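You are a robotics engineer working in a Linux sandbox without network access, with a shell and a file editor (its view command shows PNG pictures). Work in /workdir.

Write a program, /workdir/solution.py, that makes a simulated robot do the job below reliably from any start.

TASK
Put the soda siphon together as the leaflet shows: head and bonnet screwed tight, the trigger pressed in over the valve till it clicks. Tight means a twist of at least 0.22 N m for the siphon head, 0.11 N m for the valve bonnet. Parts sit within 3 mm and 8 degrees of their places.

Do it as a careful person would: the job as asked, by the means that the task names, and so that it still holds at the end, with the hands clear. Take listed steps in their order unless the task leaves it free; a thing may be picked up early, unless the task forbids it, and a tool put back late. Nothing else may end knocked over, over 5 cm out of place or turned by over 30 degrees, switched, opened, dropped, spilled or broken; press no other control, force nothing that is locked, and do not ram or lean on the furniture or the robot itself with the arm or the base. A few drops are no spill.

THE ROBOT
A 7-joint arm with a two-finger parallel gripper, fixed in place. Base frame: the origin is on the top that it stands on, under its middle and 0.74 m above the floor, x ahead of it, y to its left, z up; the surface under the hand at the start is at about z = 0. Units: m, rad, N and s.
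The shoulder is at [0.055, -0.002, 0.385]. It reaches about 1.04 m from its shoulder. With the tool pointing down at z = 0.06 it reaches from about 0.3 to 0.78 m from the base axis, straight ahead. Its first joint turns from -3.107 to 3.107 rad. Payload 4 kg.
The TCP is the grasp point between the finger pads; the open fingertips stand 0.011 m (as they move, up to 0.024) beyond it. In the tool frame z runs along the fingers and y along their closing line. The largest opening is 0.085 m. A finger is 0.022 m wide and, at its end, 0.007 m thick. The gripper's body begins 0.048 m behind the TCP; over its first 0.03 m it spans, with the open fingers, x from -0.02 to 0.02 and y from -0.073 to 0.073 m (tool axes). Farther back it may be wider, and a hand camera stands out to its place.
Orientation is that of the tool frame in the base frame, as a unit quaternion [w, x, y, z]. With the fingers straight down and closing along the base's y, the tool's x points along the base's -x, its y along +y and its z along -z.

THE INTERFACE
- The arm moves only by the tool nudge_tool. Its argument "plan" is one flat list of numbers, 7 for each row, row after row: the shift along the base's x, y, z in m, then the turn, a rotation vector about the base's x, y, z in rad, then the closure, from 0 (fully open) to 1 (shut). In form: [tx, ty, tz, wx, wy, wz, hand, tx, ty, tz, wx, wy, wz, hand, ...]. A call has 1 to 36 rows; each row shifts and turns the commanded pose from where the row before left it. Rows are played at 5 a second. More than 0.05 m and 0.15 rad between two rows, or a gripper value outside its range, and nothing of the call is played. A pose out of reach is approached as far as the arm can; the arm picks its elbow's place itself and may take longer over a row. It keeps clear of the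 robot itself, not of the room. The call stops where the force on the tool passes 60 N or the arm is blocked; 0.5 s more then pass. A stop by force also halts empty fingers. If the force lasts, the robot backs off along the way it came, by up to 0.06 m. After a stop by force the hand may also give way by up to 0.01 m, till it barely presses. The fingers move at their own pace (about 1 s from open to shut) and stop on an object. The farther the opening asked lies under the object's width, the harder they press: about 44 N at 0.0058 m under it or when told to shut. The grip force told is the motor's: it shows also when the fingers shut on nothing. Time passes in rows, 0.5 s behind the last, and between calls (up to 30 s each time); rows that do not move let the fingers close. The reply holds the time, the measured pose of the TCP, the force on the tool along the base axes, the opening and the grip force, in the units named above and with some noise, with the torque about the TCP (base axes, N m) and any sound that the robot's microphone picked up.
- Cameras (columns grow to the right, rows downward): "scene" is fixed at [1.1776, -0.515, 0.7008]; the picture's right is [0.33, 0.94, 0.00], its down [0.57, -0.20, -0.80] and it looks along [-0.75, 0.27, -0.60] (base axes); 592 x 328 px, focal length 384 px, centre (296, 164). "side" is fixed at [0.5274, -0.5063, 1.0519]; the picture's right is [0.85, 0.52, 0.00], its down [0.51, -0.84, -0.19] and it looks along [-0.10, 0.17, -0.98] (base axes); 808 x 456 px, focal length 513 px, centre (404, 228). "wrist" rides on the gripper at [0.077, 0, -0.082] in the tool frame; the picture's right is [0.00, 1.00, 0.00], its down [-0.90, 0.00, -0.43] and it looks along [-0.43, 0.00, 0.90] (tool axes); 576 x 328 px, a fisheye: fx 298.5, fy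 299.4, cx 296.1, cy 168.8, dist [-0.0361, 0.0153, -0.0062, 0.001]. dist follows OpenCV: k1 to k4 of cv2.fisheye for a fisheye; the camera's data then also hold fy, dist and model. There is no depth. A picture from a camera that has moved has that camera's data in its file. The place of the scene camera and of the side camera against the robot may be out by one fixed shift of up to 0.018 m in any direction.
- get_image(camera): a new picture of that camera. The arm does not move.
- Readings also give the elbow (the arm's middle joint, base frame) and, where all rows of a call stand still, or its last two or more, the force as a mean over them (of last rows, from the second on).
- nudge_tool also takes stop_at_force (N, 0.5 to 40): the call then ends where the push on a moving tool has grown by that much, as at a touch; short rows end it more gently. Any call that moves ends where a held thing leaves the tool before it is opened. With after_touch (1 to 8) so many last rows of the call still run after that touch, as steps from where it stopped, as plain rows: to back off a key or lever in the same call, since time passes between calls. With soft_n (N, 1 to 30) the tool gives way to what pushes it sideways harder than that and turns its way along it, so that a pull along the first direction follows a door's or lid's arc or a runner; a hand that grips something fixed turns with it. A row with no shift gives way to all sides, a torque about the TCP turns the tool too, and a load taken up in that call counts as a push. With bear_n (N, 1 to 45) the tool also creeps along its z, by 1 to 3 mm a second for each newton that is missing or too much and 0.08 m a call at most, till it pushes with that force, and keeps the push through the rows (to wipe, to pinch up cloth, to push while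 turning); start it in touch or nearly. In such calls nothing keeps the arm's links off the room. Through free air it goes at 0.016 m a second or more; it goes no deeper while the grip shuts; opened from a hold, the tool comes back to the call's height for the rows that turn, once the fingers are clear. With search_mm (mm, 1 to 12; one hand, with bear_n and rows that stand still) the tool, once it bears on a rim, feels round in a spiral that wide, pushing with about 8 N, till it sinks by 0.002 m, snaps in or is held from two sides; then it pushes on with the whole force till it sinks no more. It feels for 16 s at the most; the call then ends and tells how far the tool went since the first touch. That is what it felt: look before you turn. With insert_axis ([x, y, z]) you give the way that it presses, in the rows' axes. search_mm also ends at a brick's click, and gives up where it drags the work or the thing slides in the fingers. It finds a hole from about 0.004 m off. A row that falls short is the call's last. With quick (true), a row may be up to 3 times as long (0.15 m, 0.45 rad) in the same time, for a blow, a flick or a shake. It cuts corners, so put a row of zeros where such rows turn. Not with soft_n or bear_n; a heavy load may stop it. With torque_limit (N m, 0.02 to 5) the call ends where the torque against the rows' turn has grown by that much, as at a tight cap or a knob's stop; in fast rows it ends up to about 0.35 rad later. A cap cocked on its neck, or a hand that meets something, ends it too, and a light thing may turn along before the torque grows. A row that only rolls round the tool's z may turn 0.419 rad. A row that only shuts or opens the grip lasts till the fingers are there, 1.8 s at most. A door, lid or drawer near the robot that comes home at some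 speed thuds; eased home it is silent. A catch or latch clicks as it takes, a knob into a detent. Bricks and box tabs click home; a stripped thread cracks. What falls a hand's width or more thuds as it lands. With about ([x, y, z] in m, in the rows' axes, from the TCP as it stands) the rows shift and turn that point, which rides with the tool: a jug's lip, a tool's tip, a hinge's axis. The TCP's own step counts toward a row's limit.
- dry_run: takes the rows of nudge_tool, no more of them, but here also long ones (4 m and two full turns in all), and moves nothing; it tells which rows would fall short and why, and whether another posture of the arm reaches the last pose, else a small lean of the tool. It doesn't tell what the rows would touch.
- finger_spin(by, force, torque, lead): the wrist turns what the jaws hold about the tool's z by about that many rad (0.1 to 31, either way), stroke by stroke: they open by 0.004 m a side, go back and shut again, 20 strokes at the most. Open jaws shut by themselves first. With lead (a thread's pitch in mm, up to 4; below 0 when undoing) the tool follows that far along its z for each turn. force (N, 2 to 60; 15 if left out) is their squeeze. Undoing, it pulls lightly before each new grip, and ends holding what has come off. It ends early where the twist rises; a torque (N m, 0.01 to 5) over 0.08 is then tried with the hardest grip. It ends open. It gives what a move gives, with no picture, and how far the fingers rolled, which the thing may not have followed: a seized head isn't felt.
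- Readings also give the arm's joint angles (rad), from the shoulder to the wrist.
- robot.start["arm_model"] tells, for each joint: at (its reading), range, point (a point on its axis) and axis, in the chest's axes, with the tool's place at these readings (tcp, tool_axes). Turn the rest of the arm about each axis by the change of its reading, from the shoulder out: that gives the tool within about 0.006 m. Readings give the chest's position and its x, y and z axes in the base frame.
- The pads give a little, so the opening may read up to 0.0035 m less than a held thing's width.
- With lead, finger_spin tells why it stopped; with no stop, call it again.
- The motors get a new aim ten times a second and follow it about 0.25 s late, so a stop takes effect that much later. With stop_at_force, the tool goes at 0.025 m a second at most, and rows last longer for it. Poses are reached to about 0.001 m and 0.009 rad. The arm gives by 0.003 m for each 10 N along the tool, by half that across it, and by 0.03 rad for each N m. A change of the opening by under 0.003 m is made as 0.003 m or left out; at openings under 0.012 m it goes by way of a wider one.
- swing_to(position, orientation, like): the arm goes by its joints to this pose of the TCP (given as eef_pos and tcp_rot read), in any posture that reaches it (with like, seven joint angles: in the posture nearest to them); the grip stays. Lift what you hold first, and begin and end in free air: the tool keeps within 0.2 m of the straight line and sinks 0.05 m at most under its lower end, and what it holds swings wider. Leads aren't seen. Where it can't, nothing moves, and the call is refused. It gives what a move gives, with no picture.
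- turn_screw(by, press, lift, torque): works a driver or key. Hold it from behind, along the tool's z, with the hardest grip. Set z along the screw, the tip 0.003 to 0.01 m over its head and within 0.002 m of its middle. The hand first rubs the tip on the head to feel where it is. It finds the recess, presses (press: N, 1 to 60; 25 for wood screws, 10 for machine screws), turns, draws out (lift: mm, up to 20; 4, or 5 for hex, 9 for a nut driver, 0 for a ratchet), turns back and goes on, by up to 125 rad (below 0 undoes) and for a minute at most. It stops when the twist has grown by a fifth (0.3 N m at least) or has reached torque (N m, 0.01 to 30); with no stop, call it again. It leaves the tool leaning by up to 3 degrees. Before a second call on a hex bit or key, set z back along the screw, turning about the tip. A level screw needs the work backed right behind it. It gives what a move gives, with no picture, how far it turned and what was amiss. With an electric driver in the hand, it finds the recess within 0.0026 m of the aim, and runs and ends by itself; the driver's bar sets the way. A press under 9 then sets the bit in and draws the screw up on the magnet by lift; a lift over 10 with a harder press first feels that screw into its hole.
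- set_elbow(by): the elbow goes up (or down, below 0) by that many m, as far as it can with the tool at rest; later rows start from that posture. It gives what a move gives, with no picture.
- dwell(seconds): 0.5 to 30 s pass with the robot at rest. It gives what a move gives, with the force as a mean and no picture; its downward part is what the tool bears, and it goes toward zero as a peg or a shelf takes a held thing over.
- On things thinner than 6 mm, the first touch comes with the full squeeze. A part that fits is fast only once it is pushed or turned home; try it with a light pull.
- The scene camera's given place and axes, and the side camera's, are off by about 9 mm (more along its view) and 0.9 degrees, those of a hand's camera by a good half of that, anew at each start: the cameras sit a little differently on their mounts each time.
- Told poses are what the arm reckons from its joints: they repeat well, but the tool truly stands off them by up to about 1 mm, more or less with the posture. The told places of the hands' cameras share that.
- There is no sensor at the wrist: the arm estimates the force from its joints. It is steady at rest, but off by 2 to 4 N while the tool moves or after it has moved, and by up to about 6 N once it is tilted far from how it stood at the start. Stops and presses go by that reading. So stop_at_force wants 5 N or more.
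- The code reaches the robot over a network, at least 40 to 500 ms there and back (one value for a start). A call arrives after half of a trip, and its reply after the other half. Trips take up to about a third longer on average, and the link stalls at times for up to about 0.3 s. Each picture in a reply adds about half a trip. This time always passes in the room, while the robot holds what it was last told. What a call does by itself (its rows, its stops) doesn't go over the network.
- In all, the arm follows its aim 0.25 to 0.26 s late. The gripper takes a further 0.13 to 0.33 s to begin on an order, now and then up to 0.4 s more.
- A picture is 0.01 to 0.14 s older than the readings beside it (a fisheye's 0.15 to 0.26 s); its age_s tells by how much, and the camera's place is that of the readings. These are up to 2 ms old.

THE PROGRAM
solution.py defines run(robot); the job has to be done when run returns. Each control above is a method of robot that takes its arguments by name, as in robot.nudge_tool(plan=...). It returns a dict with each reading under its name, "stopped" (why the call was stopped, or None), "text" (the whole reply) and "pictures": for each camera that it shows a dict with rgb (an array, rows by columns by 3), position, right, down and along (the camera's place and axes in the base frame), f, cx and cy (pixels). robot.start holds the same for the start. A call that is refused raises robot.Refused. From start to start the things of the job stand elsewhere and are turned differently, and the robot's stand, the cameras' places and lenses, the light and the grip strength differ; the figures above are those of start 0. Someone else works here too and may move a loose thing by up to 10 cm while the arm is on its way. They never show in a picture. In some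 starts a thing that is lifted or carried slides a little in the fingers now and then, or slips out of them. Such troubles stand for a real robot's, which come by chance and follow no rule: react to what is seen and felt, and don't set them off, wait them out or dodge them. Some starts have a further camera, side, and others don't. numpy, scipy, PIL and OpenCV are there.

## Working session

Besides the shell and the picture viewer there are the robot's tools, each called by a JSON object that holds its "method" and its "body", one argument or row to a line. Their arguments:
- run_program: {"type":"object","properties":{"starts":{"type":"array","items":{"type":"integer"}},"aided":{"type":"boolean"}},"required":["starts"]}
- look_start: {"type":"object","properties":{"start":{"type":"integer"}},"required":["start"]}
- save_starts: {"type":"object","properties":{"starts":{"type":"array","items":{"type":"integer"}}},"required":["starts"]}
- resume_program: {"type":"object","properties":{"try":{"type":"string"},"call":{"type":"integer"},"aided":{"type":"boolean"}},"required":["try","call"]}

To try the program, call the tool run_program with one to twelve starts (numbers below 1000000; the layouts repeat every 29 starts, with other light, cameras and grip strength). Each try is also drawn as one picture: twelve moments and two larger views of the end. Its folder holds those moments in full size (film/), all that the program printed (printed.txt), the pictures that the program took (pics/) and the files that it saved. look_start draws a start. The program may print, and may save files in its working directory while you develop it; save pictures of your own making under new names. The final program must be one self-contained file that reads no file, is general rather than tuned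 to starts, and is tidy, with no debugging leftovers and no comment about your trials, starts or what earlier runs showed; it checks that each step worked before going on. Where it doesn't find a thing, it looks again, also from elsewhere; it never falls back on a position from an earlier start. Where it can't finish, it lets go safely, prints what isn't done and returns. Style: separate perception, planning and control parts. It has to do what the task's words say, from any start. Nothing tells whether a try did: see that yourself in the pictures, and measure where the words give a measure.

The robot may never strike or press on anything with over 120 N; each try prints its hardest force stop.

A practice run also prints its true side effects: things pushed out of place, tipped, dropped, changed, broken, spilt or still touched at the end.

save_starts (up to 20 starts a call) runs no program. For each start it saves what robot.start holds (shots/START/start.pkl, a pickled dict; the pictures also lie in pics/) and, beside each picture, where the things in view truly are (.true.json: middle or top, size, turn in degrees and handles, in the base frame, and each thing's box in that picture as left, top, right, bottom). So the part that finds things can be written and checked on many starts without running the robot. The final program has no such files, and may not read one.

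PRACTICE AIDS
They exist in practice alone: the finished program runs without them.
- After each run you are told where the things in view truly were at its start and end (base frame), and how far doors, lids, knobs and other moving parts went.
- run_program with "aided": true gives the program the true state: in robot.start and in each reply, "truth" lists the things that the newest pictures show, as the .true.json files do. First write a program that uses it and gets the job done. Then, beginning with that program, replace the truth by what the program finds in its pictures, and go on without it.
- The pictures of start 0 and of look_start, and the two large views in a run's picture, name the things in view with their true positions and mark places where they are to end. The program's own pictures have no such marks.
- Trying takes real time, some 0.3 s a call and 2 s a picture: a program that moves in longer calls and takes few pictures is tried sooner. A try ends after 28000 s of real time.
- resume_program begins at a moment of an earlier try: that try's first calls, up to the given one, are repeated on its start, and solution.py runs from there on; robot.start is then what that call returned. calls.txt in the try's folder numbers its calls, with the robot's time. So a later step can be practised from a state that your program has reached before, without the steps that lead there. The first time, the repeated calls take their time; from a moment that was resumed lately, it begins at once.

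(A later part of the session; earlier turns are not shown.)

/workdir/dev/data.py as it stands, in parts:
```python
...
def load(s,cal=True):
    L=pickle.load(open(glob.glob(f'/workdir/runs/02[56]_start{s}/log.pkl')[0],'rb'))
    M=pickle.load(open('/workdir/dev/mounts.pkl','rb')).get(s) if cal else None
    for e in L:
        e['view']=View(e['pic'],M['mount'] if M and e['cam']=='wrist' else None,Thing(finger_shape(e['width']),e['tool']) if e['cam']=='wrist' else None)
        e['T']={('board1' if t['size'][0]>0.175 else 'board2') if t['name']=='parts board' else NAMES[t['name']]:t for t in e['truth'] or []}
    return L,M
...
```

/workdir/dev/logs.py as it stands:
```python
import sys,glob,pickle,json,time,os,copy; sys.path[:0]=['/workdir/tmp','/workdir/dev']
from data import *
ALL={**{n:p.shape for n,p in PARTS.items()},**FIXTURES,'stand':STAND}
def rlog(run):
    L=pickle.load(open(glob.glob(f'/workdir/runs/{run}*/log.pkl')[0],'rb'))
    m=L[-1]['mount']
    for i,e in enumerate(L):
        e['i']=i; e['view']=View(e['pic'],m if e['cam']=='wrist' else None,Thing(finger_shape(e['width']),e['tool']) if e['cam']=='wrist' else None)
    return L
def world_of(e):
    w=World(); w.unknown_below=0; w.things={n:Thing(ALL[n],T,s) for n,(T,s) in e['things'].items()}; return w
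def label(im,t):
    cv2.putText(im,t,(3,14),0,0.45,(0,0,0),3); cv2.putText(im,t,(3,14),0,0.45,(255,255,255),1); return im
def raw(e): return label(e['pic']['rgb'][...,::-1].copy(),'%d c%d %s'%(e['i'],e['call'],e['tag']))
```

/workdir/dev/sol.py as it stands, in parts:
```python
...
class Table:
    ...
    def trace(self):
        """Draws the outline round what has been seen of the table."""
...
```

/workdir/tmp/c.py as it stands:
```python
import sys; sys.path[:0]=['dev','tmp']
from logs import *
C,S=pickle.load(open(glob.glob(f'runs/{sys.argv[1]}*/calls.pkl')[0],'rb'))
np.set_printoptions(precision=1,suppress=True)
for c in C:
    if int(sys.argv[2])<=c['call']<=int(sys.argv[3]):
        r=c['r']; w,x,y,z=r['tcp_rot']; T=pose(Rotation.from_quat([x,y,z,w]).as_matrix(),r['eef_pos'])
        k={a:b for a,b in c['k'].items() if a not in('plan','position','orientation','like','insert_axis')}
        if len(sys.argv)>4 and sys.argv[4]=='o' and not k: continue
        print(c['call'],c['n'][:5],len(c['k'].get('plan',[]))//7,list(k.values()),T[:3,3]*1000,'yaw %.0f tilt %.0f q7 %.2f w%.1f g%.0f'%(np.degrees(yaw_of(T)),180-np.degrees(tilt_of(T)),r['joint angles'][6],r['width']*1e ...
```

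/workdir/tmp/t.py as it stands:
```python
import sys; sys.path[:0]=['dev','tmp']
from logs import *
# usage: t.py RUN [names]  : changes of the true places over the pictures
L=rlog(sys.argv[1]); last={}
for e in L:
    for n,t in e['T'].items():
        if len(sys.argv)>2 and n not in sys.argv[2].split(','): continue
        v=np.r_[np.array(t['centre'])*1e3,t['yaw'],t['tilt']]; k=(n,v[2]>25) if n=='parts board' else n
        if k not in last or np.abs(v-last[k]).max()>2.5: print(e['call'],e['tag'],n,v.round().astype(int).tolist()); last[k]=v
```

{"method": "run_program", "body": {
  "starts": [79,80,81,82,83,84,85,86,87,88,89,90],
  "aided": true
}}

```text
start 79: the program ran to its end; ended at 907 s after 352 calls; force stops 0; side effects: none; picture: runs/041_start79/film.png
truly, at the start (base frame, m): dip tube middle [0.232, -0.235, 0.078], turned 0.0 degrees; neck seal middle [0.292, -0.235, 0.027], turned 0.0 degrees; valve stem middle [0.406, -0.362, 0.023], turned 113.0 degrees; valve spring middle [0.463, -0.297, 0.012], turned 98.0 degrees; siphon head middle [0.586, -0.154, 0.019], turned -13.0 degrees; valve bonnet middle [0.696, -0.361, 0.011], turned -157.0 degrees; siphon trigger middle [0.756, -0.014, 0.012], turned -10.0 degrees; parts board middle [0.292, -0.235, 0.036], turned 0.0 degrees; siphon bottle middle [0.55, -0.24, 0.078], turned 0.0 degrees
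truly, at the end (base frame, m): dip tube middle [0.55, -0.24, 0.106], turned 34.0 degrees; neck seal middle [0.55, -0.24, 0.16], turned 49.0 degrees; valve stem middle [0.55, -0.24, 0.2], turned -128.0 degrees; valve spring middle [0.549, -0.241, 0.196], turned -171.0 degrees; siphon head middle [0.547, -0.229, 0.172], turned 106.0 degrees; valve bonnet middle [0.55, -0.24, 0.203], turned -27.0 degrees; siphon trigger middle [0.56, -0.274, 0.206], turned 107.0 degrees; siphon bottle middle [0.55, -0.24, 0.078], turned 0.0 degrees; leaflet middle [0.468, 0.049, 0.133], turned -12.0 degrees; parts board middle [0.292, -0.235, 0.036], turned 0.0 degrees
The siphon is put together.

start 80: the program ran to its end; ended at 785 s after 333 calls; force stops 0; side effects: none; picture: runs/041_start80/film.png
truly, at the start (base frame, m): dip tube middle [0.163, -0.311, 0.078], turned 22.0 degrees; neck seal middle [0.218, -0.289, 0.027], turned 22.0 degrees; valve stem middle [0.541, -0.262, 0.023], turned 127.0 degrees; valve spring middle [0.532, -0.101, 0.012], turned -135.0 degrees; siphon head middle [0.527, -0.344, 0.016], turned -164.0 degrees; valve bonnet middle [0.517, -0.194, 0.011], turned -14.0 degrees; siphon trigger middle [0.702, -0.361, 0.007], turned 89.0 degrees; leaflet middle [0.415, 0.089, 0.133], turned 1.0 degrees; parts board middle [0.64, -0.15, 0.017], turned 0.0 degrees
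truly, at the end (base frame, m): dip tube middle [0.4, -0.19, 0.106], turned 53.0 degrees; neck seal middle [0.4, -0.19, 0.16], turned 56.0 degrees; valve stem middle [0.4, -0.19, 0.2], turned -64.0 degrees; valve spring middle [0.4, -0.19, 0.196], turned 38.0 degrees; siphon head middle [0.391, -0.184, 0.172], turned 146.0 degrees; valve bonnet middle [0.4, -0.19, 0.203], turned 103.0 degrees; siphon trigger middle [0.429, -0.21, 0.206], turned 147.0 degrees; siphon bottle middle [0.4, -0.19, 0.078], turned -1.0 degrees; parts board middle [0.64, -0.15, 0.017], turned 0.0 degrees; leaflet middle [0.415, 0.089, 0.133], turned 1.0 degrees; parts board middle [0.218, -0.289, 0.036], turned 22.0 degrees
The siphon is put together.

start 81: the program ran to its end; ended at 886 s after 331 calls; force stops 0; side effects: none; picture: runs/041_start81/film.png
truly, at the start (base frame, m): dip tube middle [0.169, -0.258, 0.078], turned 7.0 degrees; neck seal middle [0.229, -0.25, 0.027], turned 7.0 degrees; valve stem middle [0.414, -0.042, 0.023], turned -144.0 degrees; valve spring middle [0.471, -0.336, 0.012], turned 19.0 degrees; siphon head middle [0.676, -0.254, 0.016], turned -110.0 degrees; valve bonnet middle [0.474, -0.261, 0.011], turned -171.0 degrees; siphon trigger middle [0.716, -0.099, 0.007], turned 92.0 degrees; parts board middle [0.229, -0.25, 0.036], turned 7.0 degrees; siphon bottle middle [0.4, -0.14, 0.078], turned 0.0 degrees
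truly, at the end (base frame, m): dip tube middle [0.4, -0.14, 0.106], turned 59.0 degrees; neck seal middle [0.4, -0.14, 0.16], turned 137.0 degrees; valve stem middle [0.399, -0.14, 0.2], turned 140.0 degrees; valve spring middle [0.399, -0.14, 0.196], turned 36.0 degrees; siphon head middle [0.389, -0.135, 0.172], turned 157.0 degrees; valve bonnet middle [0.399, -0.14, 0.203], turned -164.0 degrees; siphon trigger middle [0.432, -0.153, 0.206], turned 155.0 degrees; siphon bottle middle [0.399, -0.14, 0.078], turned 0.0 degrees; parts board middle [0.591, -0.093, 0.017], turned 19.0 degrees; leaflet middle [0.506, 0.161, 0.133], turned 7.0 degrees; parts board middle [0.229, -0.25, 0.036], turned 7.0 degrees
The siphon is put together.

start 82: the program ran to its end; ended at 1476 s after 554 calls; force stops 0; side effects: none; picture: runs/041_start82/film.png
truly, at the start (base frame, m): dip tube middle [0.25, -0.178, 0.078], turned 15.0 degrees; neck seal middle [0.308, -0.163, 0.027], turned 15.0 degrees; valve stem middle [0.717, -0.224, 0.023], turned 122.0 degrees; valve spring middle [0.497, -0.049, 0.012], turned 99.0 degrees; siphon head middle [0.818, -0.266, 0.016], turned 170.0 degrees; valve bonnet middle [0.661, -0.125, 0.011], turned -138.0 degrees; siphon trigger middle [0.577, -0.278, 0.007], turned 74.0 degrees; parts board middle [0.308, -0.163, 0.036], turned 15.0 degrees; siphon bottle middle [0.55, -0.14, 0.078], turned 0.0 degrees
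truly, at the end (base frame, m): dip tube middle [0.551, -0.141, 0.106], turned 12.0 degrees; neck seal middle [0.551, -0.141, 0.16], turned -13.0 degrees; valve stem middle [0.551, -0.141, 0.2], turned 19.0 degrees; valve spring middle [0.551, -0.141, 0.196], turned -6.0 degrees; siphon head middle [0.54, -0.136, 0.172], turned 155.0 degrees; valve bonnet middle [0.55, -0.141, 0.203], turned 55.0 degrees; siphon trigger middle [0.582, -0.155, 0.206], turned 157.0 degrees; siphon bottle middle [0.55, -0.141, 0.078], turned 0.0 degrees; leaflet middle [0.617, 0.146, 0.133], turned 8.0 degrees; parts board middle [0.79, -0.1, 0.017], turned 0.0 degrees
The seal: it slipped out of the fingers.
The seal: the fingers closed to 23.7 mm on it.
The seal: it slipped out of the fingers.
The head: it slipped out of the fingers.
The head: it slipped out of the fingers.
The stem: it slipped out of the fingers.
The stem: it slipped out of the fingers.
The siphon is put together.

start 83: the program ran to its end; ended at 899 s after 363 calls; force stops 0; side effects: none; picture: runs/041_start83/film.png
truly, at the start (base frame, m): dip tube middle [0.789, 0.156, 0.078], turned 164.0 degrees; neck seal middle [0.732, 0.173, 0.027], turned 164.0 degrees; valve stem middle [0.722, 0.256, 0.005], turned 165.0 degrees; valve spring middle [0.232, 0.375, 0.012], turned 36.0 degrees; siphon head middle [0.301, 0.254, 0.016], turned 19.0 degrees; valve bonnet middle [0.444, 0.165, 0.011], turned -41.0 degrees; siphon trigger middle [0.579, 0.335, 0.007], turned -151.0 degrees; parts board middle [0.31, 0.15, 0.017], turned 180.0 degrees
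truly, at the end (base frame, m): dip tube middle [0.55, 0.19, 0.106], turned 23.0 degrees; neck seal middle [0.55, 0.19, 0.16], turned 0.0 degrees; valve stem middle [0.55, 0.19, 0.2], turned 24.0 degrees; valve spring middle [0.549, 0.189, 0.196], turned 45.0 degrees; siphon head middle [0.559, 0.195, 0.172], turned 29.0 degrees; valve bonnet middle [0.549, 0.19, 0.203], turned -45.0 degrees; siphon trigger middle [0.519, 0.172, 0.206], turned 28.0 degrees; siphon bottle middle [0.55, 0.19, 0.078], turned 180.0 degrees; leaflet middle [0.668, -0.056, 0.133], turned 170.0 degrees; parts board middle [0.732, 0.173, 0.036], turned 164.0 degrees; parts board middle [0.31, 0.15, 0.017], turned 180.0 degrees
The tube: it slipped out of the fingers.
The siphon is put together.

start 84: the program ran to its end; ended at 985 s after 394 calls; force stops 0; side effects: none; picture: runs/041_start84/film.png
truly, at the start (base frame, m): dip tube middle [0.297, -0.133, 0.078], turned 35.0 degrees; neck seal middle [0.346, -0.099, 0.027], turned 35.0 degrees; valve stem middle [0.689, -0.018, 0.023], turned -1.0 degrees; valve spring middle [0.497, -0.256, 0.012], turned 115.0 degrees; siphon head middle [0.698, -0.249, 0.016], turned 32.0 degrees; valve bonnet middle [0.834, -0.304, 0.011], turned -145.0 degrees; siphon trigger middle [0.609, -0.298, 0.007], turned -53.0 degrees; leaflet middle [0.531, 0.141, 0.133], turned -3.0 degrees; siphon bottle middle [0.55, -0.14, 0.078], turned 0.0 degrees; parts board middle [0.346, -0.099, 0.036], turned 35.0 degrees
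truly, at the end (base frame, m): dip tube middle [0.55, -0.141, 0.106], turned 43.0 degrees; neck seal middle [0.55, -0.141, 0.16], turned 46.0 degrees; valve stem middle [0.549, -0.14, 0.2], turned 100.0 degrees; valve spring middle [0.549, -0.14, 0.196], turned -55.0 degrees; siphon head middle [0.539, -0.135, 0.172], turned 153.0 degrees; valve bonnet middle [0.55, -0.14, 0.203], turned 88.0 degrees; siphon trigger middle [0.581, -0.156, 0.206], turned 153.0 degrees; siphon bottle middle [0.55, -0.14, 0.078], turned 0.0 degrees; leaflet middle [0.531, 0.141, 0.133], turned -3.0 degrees; parts board middle [0.79, -0.1, 0.017], turned 0.0 degrees; parts board middle [0.346, -0.099, 0.036], turned 35.0 degrees
The head: it slipped out of the fingers.
The bonnet: it slipped out of the fingers.
The bonnet: it no longer lies where it was seen.
The siphon is put together.

start 85: the program ran to its end; ended at 879 s after 348 calls; force stops 0; side effects: none; picture: runs/041_start85/film.png
truly, at the start (base frame, m): dip tube middle [0.142, -0.253, 0.078], turned 21.0 degrees; neck seal middle [0.198, -0.231, 0.027], turned 21.0 degrees; valve stem middle [0.372, -0.194, 0.023], turned 176.0 degrees; valve spring middle [0.353, -0.242, 0.012], turned -34.0 degrees; siphon head middle [0.353, -0.391, 0.016], turned 137.0 degrees; valve bonnet middle [0.816, -0.311, 0.011], turned 22.0 degrees; siphon trigger middle [0.431, -0.125, 0.007], turned 34.0 degrees; siphon bottle middle [0.45, -0.24, 0.078], turned 0.0 degrees; parts board middle [0.198, -0.231, 0.036], turned 21.0 degrees; leaflet middle [0.491, 0.015, 0.133], turned -13.0 degrees
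truly, at the end (base frame, m): dip tube middle [0.45, -0.24, 0.106], turned 42.0 degrees; valve stem middle [0.45, -0.24, 0.2], turned -26.0 degrees; valve spring middle [0.45, -0.24, 0.196], turned 104.0 degrees; siphon head middle [0.441, -0.233, 0.172], turned 143.0 degrees; valve bonnet middle [0.45, -0.24, 0.203], turned -134.0 degrees; siphon trigger middle [0.478, -0.261, 0.206], turned 144.0 degrees; siphon bottle middle [0.45, -0.24, 0.078], turned 0.0 degrees; leaflet middle [0.491, 0.015, 0.133], turned -13.0 degrees; parts board middle [0.69, -0.2, 0.017], turned 0.0 degrees
The siphon is put together.

start 86: the program ran to its end; ended at 958 s after 345 calls; force stops 0; side effects: none; picture: runs/041_start86/film.png
truly, at the start (base frame, m): dip tube middle [0.067, -0.275, 0.078], turned -74.0 degrees; neck seal middle [0.083, -0.333, 0.027], turned -74.0 degrees; valve stem middle [0.186, -0.528, 0.023], turned 121.0 degrees; valve spring middle [0.292, -0.639, 0.012], turned 176.0 degrees; siphon head middle [0.367, -0.718, 0.016], turned -63.0 degrees; valve bonnet middle [0.233, -0.611, 0.011], turned -160.0 degrees; siphon trigger middle [0.482, -0.548, 0.019], turned 64.0 degrees; leaflet middle [0.552, -0.266, 0.133], turned -57.0 degrees; siphon bottle middle [0.325, -0.453, 0.078], turned -45.0 degrees
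truly, at the end (base frame, m): dip tube middle [0.325, -0.453, 0.106], turned -3.0 degrees; neck seal middle [0.325, -0.453, 0.16], turned 0.0 degrees; valve stem middle [0.326, -0.452, 0.2], turned -132.0 degrees; valve spring middle [0.325, -0.452, 0.196], turned -119.0 degrees; siphon head middle [0.322, -0.442, 0.172], turned 108.0 degrees; valve bonnet middle [0.325, -0.453, 0.203], turned -61.0 degrees; siphon trigger middle [0.336, -0.486, 0.206], turned 108.0 degrees; siphon bottle middle [0.325, -0.453, 0.078], turned -45.0 degrees; leaflet middle [0.552, -0.266, 0.133], turned -57.0 degrees; parts board middle [0.504, -0.613, 0.017], turned -53.0 degrees
The bonnet: it no longer lies where it was seen.
The siphon is put together.

start 87: the program ran to its end; ended at 872 s after 324 calls; force stops 0; side effects: none; picture: runs/041_start87/film.png
truly, at the start (base frame, m): dip tube middle [0.146, -0.303, 0.078], turned -19.0 degrees; neck seal middle [0.203, -0.323, 0.027], turned -19.0 degrees; valve stem middle [0.288, -0.156, 0.023], turned -100.0 degrees; valve spring middle [0.48, -0.378, 0.012], turned 133.0 degrees; siphon head middle [0.671, -0.306, 0.016], turned 146.0 degrees; valve bonnet middle [0.826, -0.108, 0.011], turned -52.0 degrees; siphon trigger middle [0.521, -0.13, 0.007], turned -85.0 degrees; siphon bottle middle [0.45, -0.24, 0.078], turned 0.0 degrees; leaflet middle [0.472, 0.047, 0.133], turned -2.0 degrees; parts board middle [0.69, -0.2, 0.017], turned 0.0 degrees
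truly, at the end (base frame, m): dip tube middle [0.45, -0.241, 0.106], turned 26.0 degrees; neck seal middle [0.45, -0.241, 0.16], turned 11.0 degrees; valve stem middle [0.45, -0.239, 0.2], turned 95.0 degrees; siphon head middle [0.44, -0.235, 0.172], turned 154.0 degrees; valve bonnet middle [0.45, -0.24, 0.203], turned 132.0 degrees; siphon trigger middle [0.481, -0.255, 0.206], turned 156.0 degrees; siphon bottle middle [0.45, -0.24, 0.078], turned 0.0 degrees; parts board middle [0.69, -0.2, 0.017], turned 0.0 degrees; leaflet middle [0.472, 0.047, 0.133], turned -2.0 degrees
The siphon is put together.

start 88: the program ran to its end; ended at 991 s after 392 calls; force stops 0; side effects: none; picture: runs/041_start88/film.png
truly, at the start (base frame, m): dip tube middle [0.258, -0.238, 0.078], turned 16.0 degrees; neck seal middle [0.316, -0.221, 0.027], turned 16.0 degrees; valve stem middle [0.27, -0.153, 0.005], turned -164.0 degrees; valve spring middle [0.375, -0.075, 0.012], turned 98.0 degrees; siphon head middle [0.601, -0.043, 0.016], turned 71.0 degrees; valve bonnet middle [0.737, -0.267, 0.011], turned 24.0 degrees; siphon trigger middle [0.792, -0.132, 0.013], turned 151.0 degrees; leaflet middle [0.602, 0.144, 0.133], turned 3.0 degrees
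truly, at the end (base frame, m): dip tube middle [0.5, -0.14, 0.106], turned 39.0 degrees; neck seal middle [0.501, -0.14, 0.16], turned 38.0 degrees; valve stem middle [0.5, -0.14, 0.2], turned 129.0 degrees; valve spring middle [0.5, -0.14, 0.196], turned -62.0 degrees; siphon head middle [0.489, -0.138, 0.172], turned 169.0 degrees; valve bonnet middle [0.5, -0.14, 0.203], turned -130.0 degrees; siphon trigger middle [0.534, -0.147, 0.206], turned 169.0 degrees; siphon bottle middle [0.5, -0.14, 0.078], turned 0.0 degrees; leaflet middle [0.602, 0.144, 0.133], turned 3.0 degrees; parts board middle [0.777, -0.073, 0.017], turned -10.0 degrees
The spring: it slipped out of the fingers.
The siphon is put together.

start 89: the program ran to its end; ended at 767 s after 310 calls; force stops 0; side effects: none; picture: runs/041_start89/film.png
truly, at the start (base frame, m): dip tube middle [0.151, -0.211, 0.078], turned -68.0 degrees; neck seal middle [0.173, -0.267, 0.027], turned -68.0 degrees; valve stem middle [0.015, -0.388, 0.023], turned 2.0 degrees; valve spring middle [0.196, -0.646, 0.012], turned 109.0 degrees; siphon head middle [0.117, -0.51, 0.016], turned -132.0 degrees; valve bonnet middle [0.417, -0.77, 0.011], turned 99.0 degrees; siphon trigger middle [0.261, -0.611, 0.007], turned 79.0 degrees; leaflet middle [0.527, -0.341, 0.133], turned -45.0 degrees; siphon bottle middle [0.29, -0.488, 0.078], turned -45.0 degrees; parts board middle [0.173, -0.267, 0.036], turned -68.0 degrees
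truly, at the end (base frame, m): dip tube middle [0.29, -0.488, 0.106], turned 30.0 degrees; neck seal middle [0.29, -0.488, 0.16], turned 1.0 degrees; valve stem middle [0.29, -0.488, 0.2], turned 107.0 degrees; siphon head middle [0.289, -0.477, 0.172], turned 93.0 degrees; valve bonnet middle [0.29, -0.488, 0.203], turned -131.0 degrees; siphon trigger middle [0.292, -0.523, 0.206], turned 93.0 degrees; siphon bottle middle [0.29, -0.488, 0.078], turned -45.0 degrees; leaflet middle [0.527, -0.341, 0.133], turned -45.0 degrees; parts board middle [0.488, -0.629, 0.017], turned -45.0 degrees
The siphon is put together.

start 90: the program ran to its end; ended at 1407 s after 566 calls; force stops 0; side effects: sif bottle tipped; picture: runs/041_start90/film.png
truly, at the start (base frame, m): dip tube middle [0.83, -0.09, 0.078], turned 153.0 degrees; neck seal middle [0.776, -0.063, 0.027], turned 153.0 degrees; valve stem middle [0.527, -0.097, 0.023], turned -138.0 degrees; valve spring middle [0.386, -0.14, 0.012], turned 20.0 degrees; siphon head middle [0.515, 0.093, 0.016], turned -48.0 degrees; valve bonnet middle [0.373, 0.145, 0.011], turned 173.0 degrees; siphon trigger middle [0.287, -0.142, 0.007], turned -1.0 degrees
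truly, at the end (base frame, m): dip tube middle [0.345, 0.043, 0.06], turned 40.0 degrees; neck seal middle [0.295, 0.062, 0.07], turned 62.0 degrees; valve stem middle [0.259, 0.076, 0.075], turned -112.0 degrees; valve spring middle [0.262, 0.074, 0.074], turned 65.0 degrees; siphon head middle [0.287, 0.066, 0.082], turned 3.0 degrees; valve bonnet middle [0.256, 0.077, 0.076], turned 95.0 degrees; siphon trigger middle [0.247, 0.078, 0.042], turned -9.0 degrees; siphon bottle middle [0.372, 0.033, 0.056], turned 159.0 degrees; parts board middle [0.31, -0.05, 0.017], turned 180.0 degrees; leaflet middle [0.668, -0.294, 0.133], turned 177.0 degrees
The trigger: it wasn't found.
The trigger: it wasn't found.
Not finished: the trigger couldn't be fitted. Still to be fitted: trigger.
```

```bash
cd /workdir && grep -n "" runs/041_start90/trace.txt | awk -F: '/note trigger/ && !s {s=1} s' | cut -c1-220 | sed -n 1,40p; python tmp/t.py 041_start90 bottle trigger | tail -12
```

```text
93:[300 774s] note trigger q1.32 n2 err[-1.4 -0.  -0.5] tilt 90/90 yaw -1/-1
94:[300 774s] locate trigger at [ 285.6 -142.     6.5]
95:[300 774s] transfer trigger a72 back4 up0 tilt18 g0.2 c3.3
96:[305 784s] confirm q1.15 err[-1.9  0.7 -0.5] tilt 90/90 yaw -1/-1
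97:[309 791s] pick w8.0 f40
98:[314 803s] held trigger moved [ 0.7 -0.   0.3] rot [-0.4  1.8  0.2] e0.68 err[-1.3 -0.7  0.3] tilt 2/0 yaw 1/1
99:[314 803s] drift bonnet [ 0.2 -0.3  0. ]
100:[316 804s] held trigger moved [-0.1  0.2 -0. ] rot [0.  0.1 0. ] e0.69 err[-1.2 -0.6 -0.5] tilt 0/2 yaw 1/2
101:[316 804s] drift bonnet [ 0.2 -0.5  0. ]
102:[318 809s]     insert nudge stop_a=6 [516.9   6.8 219. ] F [-0.6, -0.5, -0.1] tz 0.31 w8.0 ['stopped in row 10: force']
103:[319 812s]     insert nudge bear_n=12 [517.1   7.5 211.7] F [-1.4, 0.4, 13.0] tz 0.19 w8.0 []
104:[320 816s]     insert nudge bear_n=25 [517.2   7.6 210.6] F [-4.0, 0.8, 25.0] tz 0.2 w8.0 ['heard: snap']
105:[322 820s] insert z179.0
106:[327 831s] on_siphon trigger q-0.95 NONE
107:[332 851s] on_siphon trigger q-0.87 NONE
108:[332 851s] state_of trigger loose
109:[337 869s] note trigger q1.08 n2 err[711.3 203.6 -19.1] tilt 32/81 yaw 159/-1
110:[348 891s] note trigger q-1.00 n2 -
111:[348 891s] note trigger q-1.00 n1 -
112:[354 907s] note trigger q0.99 n2 err[-24.3   8.2  -4.1] tilt 150/81 yaw -47/-1
113:[360 924s] note trigger q0.38 n2 -
114:[360 924s] note trigger q0.68 n1 err[-16.8  -5.2 -19.1] tilt 32/81 yaw 94/-9
115:[365 937s] note trigger q0.88 n2 err[293.7  -6.4 -38.9] tilt 81/81 yaw 155/-9
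116:[376 963s] note trigger q-0.27 n2 -
117:[376 963s] note trigger q0.45 n1 -
118:[382 979s] note trigger q1.00 n2 err[ 719.1 -347.2  -14.6] tilt 180/81 yaw -17/-9
119:[388 990s] note trigger q-1.00 n2 -
120:[388 990s] note trigger q-1.00 n1 -
121:[394 1010s] note trigger q0.97 n2 err[ 343.9 -155.6  -18.8] tilt 146/81 yaw 162/-9
122:[403 1032s] note trigger q0.63 n2 err[ 303.9 -123.2  -38.7] tilt 96/81 yaw 150/-9
123:[403 1032s] note trigger q0.78 n1 err[ 320.  -126.3  -33.7] tilt 113/81 yaw 150/-9
124:[409 1052s] note trigger q0.55 n2 -
125:[414 1064s] note trigger q0.56 n2 err[540.1 175.  -35.5] tilt 90/81 yaw -52/-9
126:[421 1078s] note trigger q-1.00 n2 -
127:[421 1078s] note trigger q-1.00 n1 -
128:[426 1088s] note trigger q1.16 n2 err[ 791.  -501.9  -14.6] tilt 180/81 yaw 126/-9
129:[430 1098s] note trigger q1.38 n2 err[ 560.8 -141.8  -19.1] tilt 32/81 yaw -41/-9
130:[437 1114s] note trigger q-0.00 n2 -
131:[437 1114s] note trigger q-1.00 n1 -
132:[442 1125s] note trigger q1.22 n2 err[ 895.9 -462.5  -19.1] tilt 32/81 yaw 118/-9
4 survey bottle [550, -10, 78, 180, 0]
87 inspect:seal bottle [550, -10, 78, -180, 0]
291 inspect:bonnet bottle [550, -10, 78, 180, 0]
325 inspect:trigger bottle [375, 21, 56, 169, 81]
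357 locate:trigger bottle [372, 33, 56, 159, 81]
```

View /workdir/runs/041_start90/film.png

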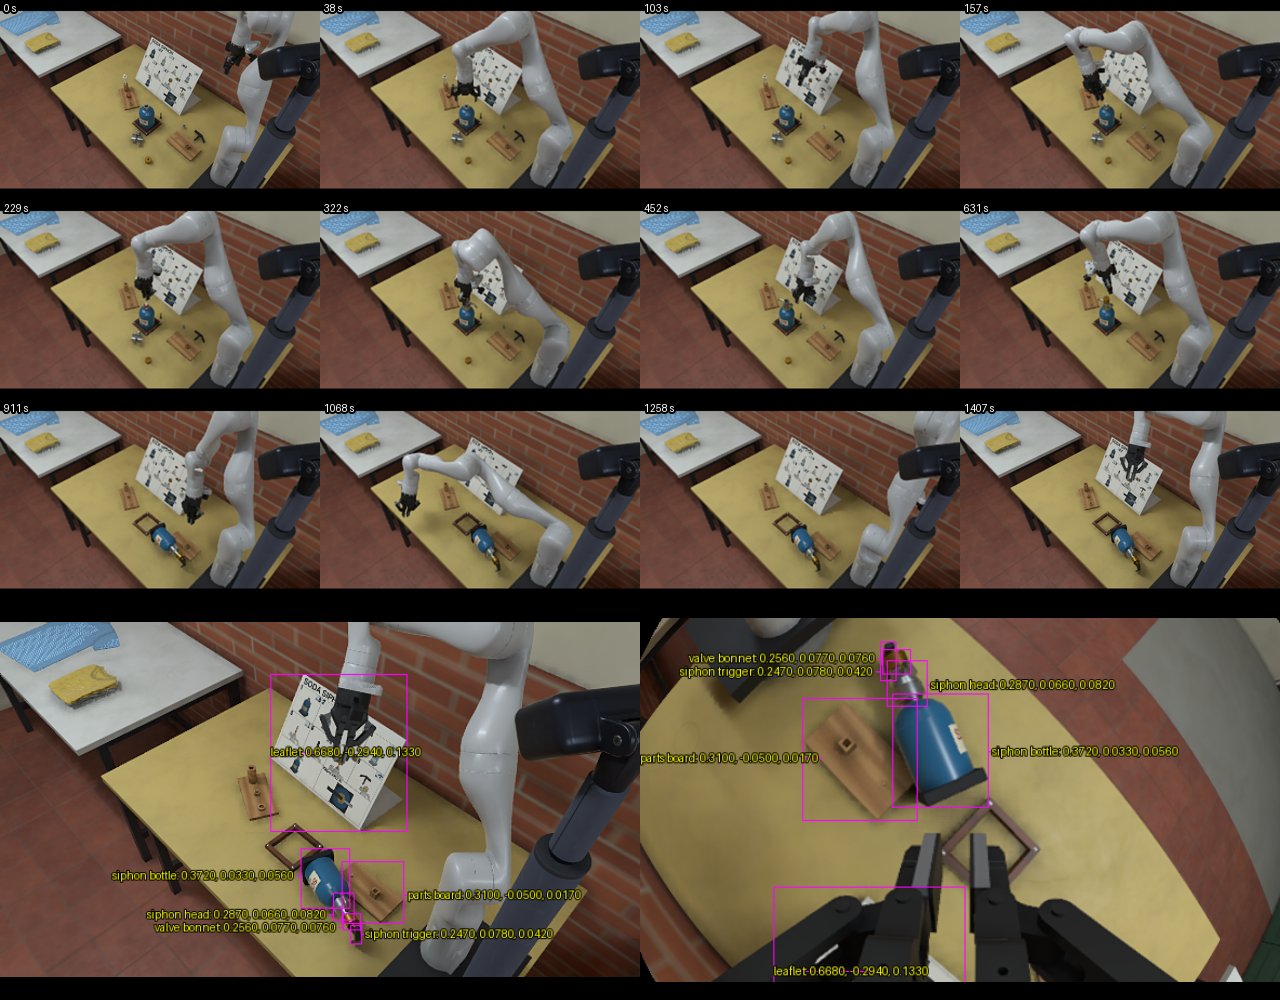

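```bash
cd /workdir && python tmp/c.py 041_start90 315 327; python - <<'EOF'
import pickle,numpy as np
C,S=pickle.load(open('/workdir/runs/041_start90/calls.pkl','rb'))
for c in C:
    if 319<=c['call']<=325:
        k=c['k']; print(c['call'],c['n'],{a:(np.round(b,4).tolist()[:14] if isinstance(b,list) else b) for a,b in k.items()}); print('   ',c['r']['text'].replace('\n',' | ')[:520])
EOF
```

```text
315 nudge 2 [] [516.7   9.2 233.4] yaw -88 tilt 70 q7 -2.63 w8.0 g40 [-1.0, 1.1, -0.7] 0.32 
317 nudge 2 [] [516.6   9.3 233.3] yaw -88 tilt 70 q7 -2.63 w8.0 g40 [-0.9, 1.0, -0.6] 0.3 
318 nudge 12 [6] [516.9   6.8 219. ] yaw -89 tilt 71 q7 -2.64 w8.0 g40 [-0.6, -0.5, -0.1] 0.31 stopped in row 10: the force o
319 nudge 15 [12] [517.1   7.5 211.7] yaw -88 tilt 71 q7 -2.65 w8.0 g39 [-1.4, 0.4, 13.0] 0.19 
320 nudge 15 [25] [517.2   7.6 210.6] yaw -88 tilt 72 q7 -2.65 w8.0 g40 [-4.0, 0.8, 25.0] 0.2 
321 nudge 1 [] [516.8   7.6 211. ] yaw -89 tilt 72 q7 -2.65 w11.6 g0 [-3.1, 2.8, 2.9] 0.24 
322 nudge 6 [] [515.2  55.1 214.5] yaw -87 tilt 70 q7 -2.61 w11.6 g0 [-1.4, -2.5, -5.2] 0.41 
323 swing 0 [] [515.4  54.5 268.6] yaw -87 tilt 70 q7 -2.53 w12.4 g1 [-0.4, -0.7, -9.5] 0.06 
324 swing 0 [] [508.5  25.1 301.3] yaw -14 tilt 30 q7 -0.54 w12.0 g0 [1.3, 0.6, -1.8] -0.1 
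326 swing 0 [] [516.5 -11.4 310.7] yaw -60 tilt 23 q7 -0.73 w12.0 g0 [0.1, 0.1, -1.0] -0.13 
319 nudge_tool {'plan': [0.0, 0.0, 0.0, 0.0, 0.0, 0.0, 1.0, 0.0, 0.0, 0.0, 0.0, 0.0, 0.0, 1.0], 'bear_n': 12, 'insert_axis': [0, 0, -1]}
    clock: 812.6 | eef_pos: [0.5171, 0.0075, 0.2117] | tcp_rot: [0.406, 0.584, -0.565, 0.418] | contact_force: [-1.4, 0.4, 13.0] | mean force: [-1.1, 0.13, 10.11] | wrist_torque: [-0.21, 0.09, 0.19] | width: 0.008 | grip_force: 39.1 | joint angles: [0.627, 1.094, 0.065, 1.492, 0.895, 1.529, -2.648] | elbow: [0.366, 0.215, 0.578] | joints allow a turn about the tool's z of: [1.92, -5.934] | chest position: [-0.0, 0.0001, 0.3848] | chest axes: [[1.0, 0.0, 0.0002], [0.0, 1.0, 0.0], [-0.0002, 0.0, 1.0]]
320 nudge_tool {'plan': [0.0, 0.0, 0.0, 0.0, 0.0, 0.0, 1.0, 0.0, 0.0, 0.0, 0.0, 0.0, 0.0, 1.0], 'bear_n': 25, 'insert_axis': [0, 0, -1]}
    clock: 816.2 | eef_pos: [0.5172, 0.0076, 0.2106] | tcp_rot: [0.409, 0.581, -0.565, 0.421] | contact_force: [-4.0, 0.8, 25.0] | mean force: [-3.99, 0.72, 23.93] | wrist_torque: [-0.38, 0.12, 0.2] | width: 0.008 | grip_force: 39.7 | joint angles: [0.628, 1.103, 0.068, 1.485, 0.894, 1.534, -2.649] | elbow: [0.3668, 0.2171, 0.5739] | joints allow a turn about the tool's z of: [1.92, -5.934] | chest position: [-0.0, 0.0001, 0.3848] | chest axes: [[1.0, 0.0, 0.0004], [0.0, 1.0, 0.0], [-0.0004, 0.0, 1.0]] | heard: snap
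321 nudge_tool {'plan': [0.0, 0.0, 0.0, 0.0, 0.0, 0.0, 0.8565]}
    clock: 818.8 | eef_pos: [0.5168, 0.0076, 0.211] | tcp_rot: [0.409, 0.58, -0.565, 0.421] | contact_force: [-3.1, 2.8, 2.9] | mean force: [-1.74, 2.68, 2.3] | wrist_torque: [0.04, 0.06, 0.24] | width: 0.0116 | grip_force: 0.0 | joint angles: [0.632, 1.103, 0.073, 1.487, 0.892, 1.534, -2.649] | elbow: [0.3659, 0.217, 0.5741] | joints allow a turn about the tool's z of: [1.92, -5.934] | chest position: [0.0001, 0.0001, 0.3848] | chest axes: [[1.0, 0.0, 0.0], [0.0, 1.0, 0.0], [0.0, 0.0, 1.0]]
322 nudge_tool {'plan': [-0.0003, 0.0095, 0.0032, 0.0, 0.0, 0.0, 0.8565, -0.0003, 0.0095, 0.0032, 0.0, 0.0, 0.0, 0.8565]}
    clock: 820.6 | eef_pos: [0.5152, 0.0551, 0.2145] | tcp_rot: [0.4, 0.591, -0.567, 0.412] | contact_force: [-1.4, -2.5, -5.2] | wrist_torque: [0.06, -0.11, 0.41] | width: 0.0116 | grip_force: 0.1 | joint angles: [0.686, 1.107, 0.051, 1.396, 0.84, 1.599, -2.608] | elbow: [0.3549, 0.2341, 0.5731] | joints allow a turn about the tool's z of: [1.92, -5.934] | chest position: [0.0001, 0.0001, 0.3848] | chest axes: [[1.0, 0.0, -0.0001], [0.0, 1.0, 0.0], [0.0001, 0.0, 1.0]]
323 swing_to {'position': [0.5156, 0.0551, 0.27], 'orientation': [0.3997, 0.5905, -0.5673, 0.412], 'like': [0.687, 1.0034, 0.0526, 1.412, 0.8481, 1.6557, -2.5413]}
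    clock: 821.9 | eef_pos: [0.5154, 0.0545, 0.2686] | tcp_rot: [0.399, 0.592, -0.569, 0.408] | contact_force: [-0.4, -0.7, -9.5] | wrist_torque: [-0.08, 0.18, 0.06] | width: 0.0124 | grip_force: 1.1 | joint angles: [0.689, 1.002, 0.061, 1.412, 0.838, 1.648, -2.534] | elbow: [0.3369, 0.2209, 0.6111] | chest position: [0.0001, 0.0001, 0.3848] | chest axes: [[1.0, 0.0, -0.0001], [0.0, 1.0, 0.0], [0.0001, 0.0, 1.0]]
324 swing_to {'position': [0.5089, 0.0245, 0.3013], 'orientation': [0.2249, 0.9618, -0.0895, -0.1277], 'like': [0.2722, 0.7096, 0.0004, 1.3034, 0.3234, 1.5483, -0.5342]}
    clock: 828.5 | eef_pos: [0.5085, 0.0251, 0.3013] | tcp_rot: [0.226, 0.961, -0.092, -0.127] | contact_force: [1.3, 0.6, -1.8] | wrist_torque: [-0.22, 0.24, -0.1] | width: 0.012 | grip_force: 0.0 | joint angles: [0.281, 0.71, 0.012, 1.306, 0.319, 1.546, -0.536] | elbow: [0.325, 0.0709, 0.7039] | chest position: [0.0001, 0.0001, 0.3848] | chest axes: [[1.0, 0.0, 0.0], [0.0, 1.0, 0.0], [0.0, 0.0, 1.0]]
```

```bash
cd /workdir && cat > tmp/wd.py <<'EOF'
import pickle,numpy as np,glob,re,sys
np.set_printoptions(precision=1,suppress=True,linewidth=220)
for d in sorted(sum([glob.glob(f'/workdir/runs/{p}_start*') for p in sys.argv[1:]],[])):
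    try: C,S=pickle.load(open(d+'/calls.pkl','rb'))
    except Exception: continue
    tr=[l for l in open(d+'/trace.txt') if 'transfer trigger' in l]
    for i,c in enumerate(C):
        if 'snap' in str(c['r'].get('heard')) and 'bear_n' in c['k'] and c['tag']=='insert' and i+3<len(C):
            a,b,e,f=[x['r'] for x in C[i:i+4]]
            want=np.reshape(C[i+2]['k']['plan'],(-1,7))[:,:3].sum(0)
            print(d[-11:],tr[-1].split('trigger')[1].split('tilt')[0],'F',np.array(a['contact_force']),'| open dz %.1f w%.1f'%((b['eef_pos'][2]-a['eef_pos'][2])*1e3,b['width']*1e3),np.array(b['contact_force']),'| out err',(np.array(e['eef_pos'])-b['eef_pos']-want)*1e3,np.array(e['contact_force']),'w%.1f'%(e['width']*1e3),e.get('heard') or '', f.get('heard') or '')
EOF
python tmp/wd.py 035 039 040 041
```

```text
035_start30  a108 back4 up11  F [-1.6  1.  11.7] | open dz 0.2 w11.6 [ 1.8 -4.8 -2.3] | out err [-1.  -0.1 -7.9] [-0.1 -0.8 -2. ] w11.6  
035_start31  a90 back2 up0  F [-3.9  2.  24.6] | open dz 0.0 w11.7 [-1.1 -5.   3. ] | out err [ -0.2   1.5 -13. ] [ 0.  -1.4  2.9] w11.7  
035_start37  a90 back2 up0  F [-7.1  1.9 24.4] | open dz 0.1 w11.6 [ 0.4 -1.4 -0.5] | out err [5.6 1.7 6. ] [ 7.5  0.3 35. ] w11.2  
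035_start38  a90 back2 up0  F [-1.5  2.1 25.3] | open dz 0.0 w11.6 [ 4.2 -2.1  3.4] | out err [ -1.4   0.6 -10.6] [ 2.  -0.8  2.7] w12.0  
035_start39  a90 back4 up0  F [-5.4  1.8 26.7] | open dz 0.0 w11.5 [ 1.3 -0.3  0.2] | out err [ -1.1   0.2 -12.5] [1.3 1.3 1.1] w12.0  
035_start40  a90 back4 up0  F [-4.  -0.8 26. ] | open dz 0.0 w11.6 [-0.5 -0.2 -1.9] | out err [4.9 1.7 5.7] [ 9.5  1.4 33.8] w11.6  
035_start41  a90 back4 up0  F [-1.6 -0.7 24.5] | open dz -0.1 w11.7 [ 0.6 -1.5  2.4] | out err [ 2.8 -1.6  5. ] [ 1.6 -3.3 32.5] w12.1  
035_start42  a72 back4 up0  F [-1.9 -3.1 24.9] | open dz 0.2 w11.6 [ 2.9 -2.9  1.2] | out err [  0.    1.5 -13.9] [ 1.7 -2.5  0.1] w12.0  
035_start43  a80 back4 up2  F [-4.   1.9 25.1] | open dz 0.1 w11.5 [-1.5  0.4  4.3] | out err [ -0.2   0.1 -11.3] [-2.1  1.1  2.2] w12.1  
035_start45  a80 back4 up0  F [-4.9  6.5 24.1] | open dz 0.1 w11.6 [-1.2  2.5  3.3] | out err [ -0.2   1.2 -11.7] [-1.1  4.9  2.6] w12.0  
035_start48  a90 back2 up0  F [-3.  -1.2 24.6] | open dz 0.1 w11.5 [4.1 0.6 0.9] | out err [3.5 3.3 2.6] [ 5.9  8.7 26.9] w10.8  
039_start46  a80 back2 up0  F [-1.6  3.2 12.2] | open dz 0.2 w11.6 [ 1.7  0.7 -0.6] | out err [-0.1  1.2 -7.3] [ 1.1  2.8 -2.5] w12.0  
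039_start49  a90 back4 up0  F [-3.6  1.8 24.8] | open dz 0.3 w11.6 [ 2.6 -1.8  0.5] | out err [5.1 2.1 4.4] [11.   1.  28.8] w11.2  
039_start57  a72 back4 up0  F [ 0.9  3.7 25. ] | open dz 0.2 w11.5 [ 0.7 -4.2  2.4] | out err [  0.    0.1 -13. ] [ 0.8 -3.   3. ] w12.0  
039_start59  a80 back4 up0  F [-4.1  0.6 25.3] | open dz 0.4 w11.6 [ 2.4 -2.2 -0.8] | out err [ 2.5  0.9 -5.6] [ 5.2  0.8 13. ] w12.1  
039_start61  a100 back4 up5  F [-1.8  1.2 23.7] | open dz 0.1 w11.6 [-1.1  0.2  0.1] | out err [ 4.  -0.3  7.2] [ 2.2 -1.1 38.3] w11.6  
039_start62  a80 back4 up0  F [-5.2 -3.5 23.9] | open dz -0.4 w12.2 [-0.6 -5.3  3.3] | out err [ -0.3  -0.2 -12.1] [-0.4 -4.6  0.4] w12.2  
039_start65  a100 back4 up5  F [ 0.8  3.5 11.2] | open dz 0.2 w11.6 [-3.3 -0.9  0.6] | out err [-1.2  0.6 -6.2] [-1.8  2.1 -0.3] w11.9  
039_start66  a90 back2 up0  F [-1.8  2.4 26. ] | open dz 0.0 w11.5 [ 4.2 -0.7 -1.6] | out err [ -0.8   1.2 -15.3] [ 3.3  3.  -1.6] w11.5  
040_start67  a90 back2 up0  F [-1.3  0.1 11.3] | open dz 0.2 w11.6 [ 2.3 -1.5 -0.7] | out err [-0.8  0.8 -7.2] [-1.5 -1.1 -0.7] w12.0  
040_start68  a80 back4 up0  F [-0.9  1.  12.7] | open dz -0.1 w11.5 [ 2.7 -2.3 -1.6] | out err [-0.8  0.2 -6.4] [ 1.3 -0.3  0. ] w12.0  
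040_start69  a90 back2 up0  F [-2.6  3.  24.5] | open dz 0.4 w11.5 [1.7 0.2 1.2] | out err [5.1 1.6 5.1] [ 7.8  2.  31.4] w10.7  
040_start70  a100 back4 up5  F [-4.3 -3.3 24.7] | open dz -0.1 w11.5 [-2.  -3.4  0.5] | out err [ -1.2   0.9 -12. ] [-1.4 -1.8 -0.6] w11.9  
040_start71  a72 back4 up0  F [-3.7  1.6 24.2] | open dz 0.0 w11.5 [ 0.2 -0.5  1.6] | out err [  0.1   0.9 -12.3] [-1.1  1.4  0.1] w12.2  
040_start72  a80 back4 up2  F [-0.5  3.4 23.8] | open dz 0.2 w11.6 [ 3.4 -0.5  3. ] | out err [ -2.4  -1.1 -13. ] [-0.2  0.2  2. ] w11.6  
040_start73  a80 back4 up0  F [-1.9  3.1 24.4] | open dz -0.2 w11.5 [ 4.1 -1.   0.8] | out err [ 2.1  2.6 -3.1] [ 6.7  2.1 21.5] w13.0  
040_start74  a80 back4 up0  F [ 1.9  5.3 26.7] | open dz 0.1 w11.5 [ 3.1 -0.4  4.1] | out err [ -1.1   0.6 -12. ] [2.6 1.5 3.6] w12.1  
040_start75  a80 back4 up0  F [-8.2  2.1 26. ] | open dz 0.2 w11.6 [-1.6 -0.1  0.6] | out err [ -0.2   0.4 -13.9] [-3.9  2.9 -2.8] w12.0  
040_start76  a72 back4 up0  F [-10.1  -1.4  37.7] | open dz -0.1 w11.7 [-2.8 -3.6  0.4] | out err [ 2.8  3.5 -6.4] [ 0.8  0.4 22.5] w12.1  
040_start77  a80 back4 up0  F [ 0.3 -0.4 13.5] | open dz 0.0 w11.6 [3.1 1.6 1.9] | out err [-0.6  0.1 -5.7] [1.4 1.4 0.6] w12.1  
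040_start78  a72 back4 up0  F [-5.  -1.7 24.9] | open dz 0.3 w11.5 [ 0.2 -3.   0.1] | out err [ -0.7   1.6 -14.4] [-0.3 -2.  -0.3] w12.1  
041_start79  a60 back6 up0  F [-4.8  1.3 24.4] | open dz -0.3 w11.3 [-1.2 -0.1  0.3] | out err [ -0.8   0.3 -13.7] [ 0.6  2.  -0.1] w11.9  
041_start80  a100 back4 up5  F [-1.2  0.8 24.3] | open dz 0.0 w11.6 [ 2.1  1.8 -1. ] | out err [  0.1   0.1 -12.3] [ 4.1  3.9 -0.7] w12.0  
041_start81  a90 back4 up0  F [-5.4  2.7 24.5] | open dz 0.0 w11.7 [-2.8  0.8  3.7] | out err [ -1.4   0.7 -10.7] [-4.   3.6  2.5] w12.1  
041_start82  a80 back4 up0  F [-7.   2.9 24.9] | open dz -0.3 w11.5 [ 0.3 -1.7 -2. ] | out err [ 3.4  2.9 -4.7] [ 2.7  2.  12.3] w12.0  
041_start83  a80 back4 up0  F [-6.   2.1 25.6] | open dz 0.0 w11.6 [-2.4  1.9  2.7] | out err [  0.    0.8 -10.9] [-0.6  2.   2.6] w12.0  
041_start84  a80 back4 up0  F [-0.2  3.7 25.5] | open dz 0.2 w11.5 [ 2.8 -0.8  5.2] | out err [ -1.6  -0.6 -11.6] [1.1 0.4 4.5] w12.0  
041_start85  a80 back4 up0  F [-4.7 -1.  24.8] | open dz -0.1 w11.6 [-0.3 -1.7  2.7] | out err [ -0.6   0.3 -12.1] [-1.   0.5  3.2] w12.0  
041_start86  a90 back4 up0  F [-2.8  4.6 25.2] | open dz 0.1 w11.5 [-1.  -2.9 -0.7] | out err [ 4.9 -3.4  4.8] [ 7.4 -6.3 29.2] w12.4  
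041_start87  a90 back2 up0  F [-2.6  0.6 25.6] | open dz 0.1 w11.5 [ 1.2 -0.3  5.8] | out err [3.8 2.3 1.6] [ 9.8  3.  25.5] w12.9  
041_start88  a72 back4 up0  F [-1.8  0.2 24.4] | open dz 0.1 w11.5 [ 3.5 -2.4  5. ] | out err [ -0.4  -0.5 -11. ] [1.  1.1 3.1] w12.0  
041_start89  a80 back4 up0  F [-5.6  2.4 25.2] | open dz 0.2 w11.7 [-3.7 -4.6  0.1] | out err [ 4.9 -2.   0.5] [ 3.2 -7.6 26.9] w12.5  
041_start90  a72 back4 up0  F [-4.   0.8 25. ] | open dz 0.4 w11.6 [-3.1  2.8  2.9] | out err [ -0.1   0.2 -12.5] [-1.4 -2.5 -5.2] w11.6  
```

```bash
cd /workdir && cat > tmp/hid.py <<'EOF'
import pickle,numpy as np,glob,re,sys
from collections import defaultdict
np.set_printoptions(precision=1,suppress=True,linewidth=220)
G=defaultdict(list); big=[]
for d in sorted(sum([glob.glob(f'/workdir/runs/{p}_start*') for p in sys.argv[1:]],[])):
    try: C,S=pickle.load(open(d+'/calls.pkl','rb'))
    except Exception: continue
    for p,c in zip(C,C[1:]):
        o=lambda c:c['n'][:5]+''.join(' '+a[:4] for a in c['k'] if a in('bear_n','stop_at_force','torque_limit','search_mm'))+(' STOP' if c['r']['stopped'] else '')
        F=np.array(c['r']['contact_force'])
        if np.linalg.norm(F)>8.5 and 'bear_n' not in c['k']: big.append((d[-11:],c['call'],c['tag'],o(p),'->',o(c),F,'w%.1f'%(c['r']['width']*1e3)))
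        if c['n']=='nudge_tool' and len(c['k'])==1 and not c['r']['stopped']:
            want=np.reshape(c['k']['plan'],(-1,7))[:,:3].sum(0); e=(np.array(c['r']['eef_pos'])-p['r']['eef_pos']-want)*1e3
            G[c['tag'],o(p),bool(np.any(want))].append(e)
for k,v in sorted(G.items()):
    v=np.array(v); n=np.linalg.norm(v,axis=1)
    if n.max()>2.5: print(k,len(v),'n>2.5: %d'%(n>2.5).sum(),'worst',v[n.argmax()],'z range',v[:,2].min().round(1),v[:,2].max().round(1))
for b in big: print(*b)
EOF
python tmp/hid.py 035 040 041
```

```text
('insert', 'swing', True) 249 n>2.5: 1 worst [-0.4 -0.2 -2.8] z range -2.8 1.3
('let_go', 'nudge', True) 223 n>2.5: 43 worst [ -0.7   1.6 -14.4] z range -14.4 6.0
('let_go', 'nudge stop', False) 184 n>2.5: 2 worst [-1.2  0.2 -2.3] z range -2.3 1.0
('press_seal', 'nudge stop', True) 31 n>2.5: 7 worst [-1.1 -0.5 -2.8] z range -2.8 -1.2
('screw_head', 'nudge', True) 470 n>2.5: 106 worst [ 1.7  1.3 -3.3] z range -3.9 1.2
('screw_head', 'nudge bear torq', False) 216 n>2.5: 4 worst [-1.4  1.1 -2.2] z range -2.4 0.1
035_start37 312 let_go nudge -> nudge [ 7.5  0.3 35. ] w11.2
035_start40 314 let_go nudge -> nudge [ 9.5  1.4 33.8] w11.6
035_start41 331 let_go nudge -> nudge [ 1.6 -3.3 32.5] w12.1
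035_start43 105 insert nudge -> nudge stop [-5.1 -0.5  6.9] w40.3
035_start45 124 insert nudge -> nudge stop [-3.9  4.9  7.8] w41.6
035_start45 347 insert nudge -> nudge stop [-0.4  3.8  7.8] w8.1
035_start48 377 let_go nudge -> nudge [ 5.9  8.7 26.9] w10.8
040_start69 302 let_go nudge -> nudge [ 7.8  2.  31.4] w10.7
040_start70 100 insert swing -> swing [-3.5  0.1  8.6] w40.3
040_start72 82 press_seal nudge -> nudge stop [-3.   1.3  8.2] w16.4
040_start73 337 let_go nudge -> nudge [ 6.7  2.1 21.5] w13.0
040_start74 340 insert nudge -> nudge stop [5.4 3.  7.2] w7.9
040_start76 343 let_go nudge -> nudge [ 0.8  0.4 22.5] w12.1
041_start81 319 insert nudge -> nudge stop [-3.3  4.1  7.9] w8.2
041_start82 546 let_go nudge -> nudge [ 2.7  2.  12.3] w12.0
041_start84 141 insert nudge -> nudge stop [ 0.9 -0.6  8.8] w40.3
041_start86 337 let_go nudge -> nudge [ 7.4 -6.3 29.2] w12.4
041_start87 315 let_go nudge -> nudge [ 9.8  3.  25.5] w12.9
041_start88 113 insert nudge -> nudge stop [1.3 0.3 8.7] w40.5
041_start88 381 insert nudge -> nudge stop [0.7 3.1 8.7] w8.0
041_start89 302 let_go nudge -> nudge [ 3.2 -7.6 26.9] w12.5
041_start90 323 inspect:trigger nudge -> swing [-0.4 -0.7 -9.5] w12.4
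```

```bash
cd /workdir && cat > solution.py <<'EOF'
import numpy as np
def run(robot):
    def show(tag,r): print(tag,np.round(np.array(r['eef_pos'])*1e3,1),r['contact_force'],r.get('mean force'),r['wrist_torque'],r['width'],r.get('stopped'),r.get('heard'))
    show('start',robot.start)
    for k in range(3):
        r=robot.nudge_tool(plan=[0,0,0,0,0,0,1]*5,bear_n=2,insert_axis=[0,0,-1]); show('ease',r)
    r=robot.nudge_tool(plan=[0,0,0,0,0,0,0.8565]); show('open',r)
    r=robot.nudge_tool(plan=[0,0,0,0,0,0,0.8565]*3); show('still',r)
    for k in range(5):
        r=robot.nudge_tool(plan=[-0.0003, 0.0095, 0.0032, 0.0, 0.0, 0.0, 0.8565]); show('out',r)
    r=robot.get_image(camera='scene'); print([(t['name'],t['centre'],t['tilt']) for t in r['truth'] if 'bottle' in t['name'] or 'trigger' in t['name']])
EOF
sed -n 318,323p runs/041_start90/calls.txt
```

```text
318 809.0 s nudge_tool
319 812.6 s nudge_tool
320 816.2 s nudge_tool
321 818.8 s nudge_tool
322 820.6 s nudge_tool
323 821.9 s swing_to
```

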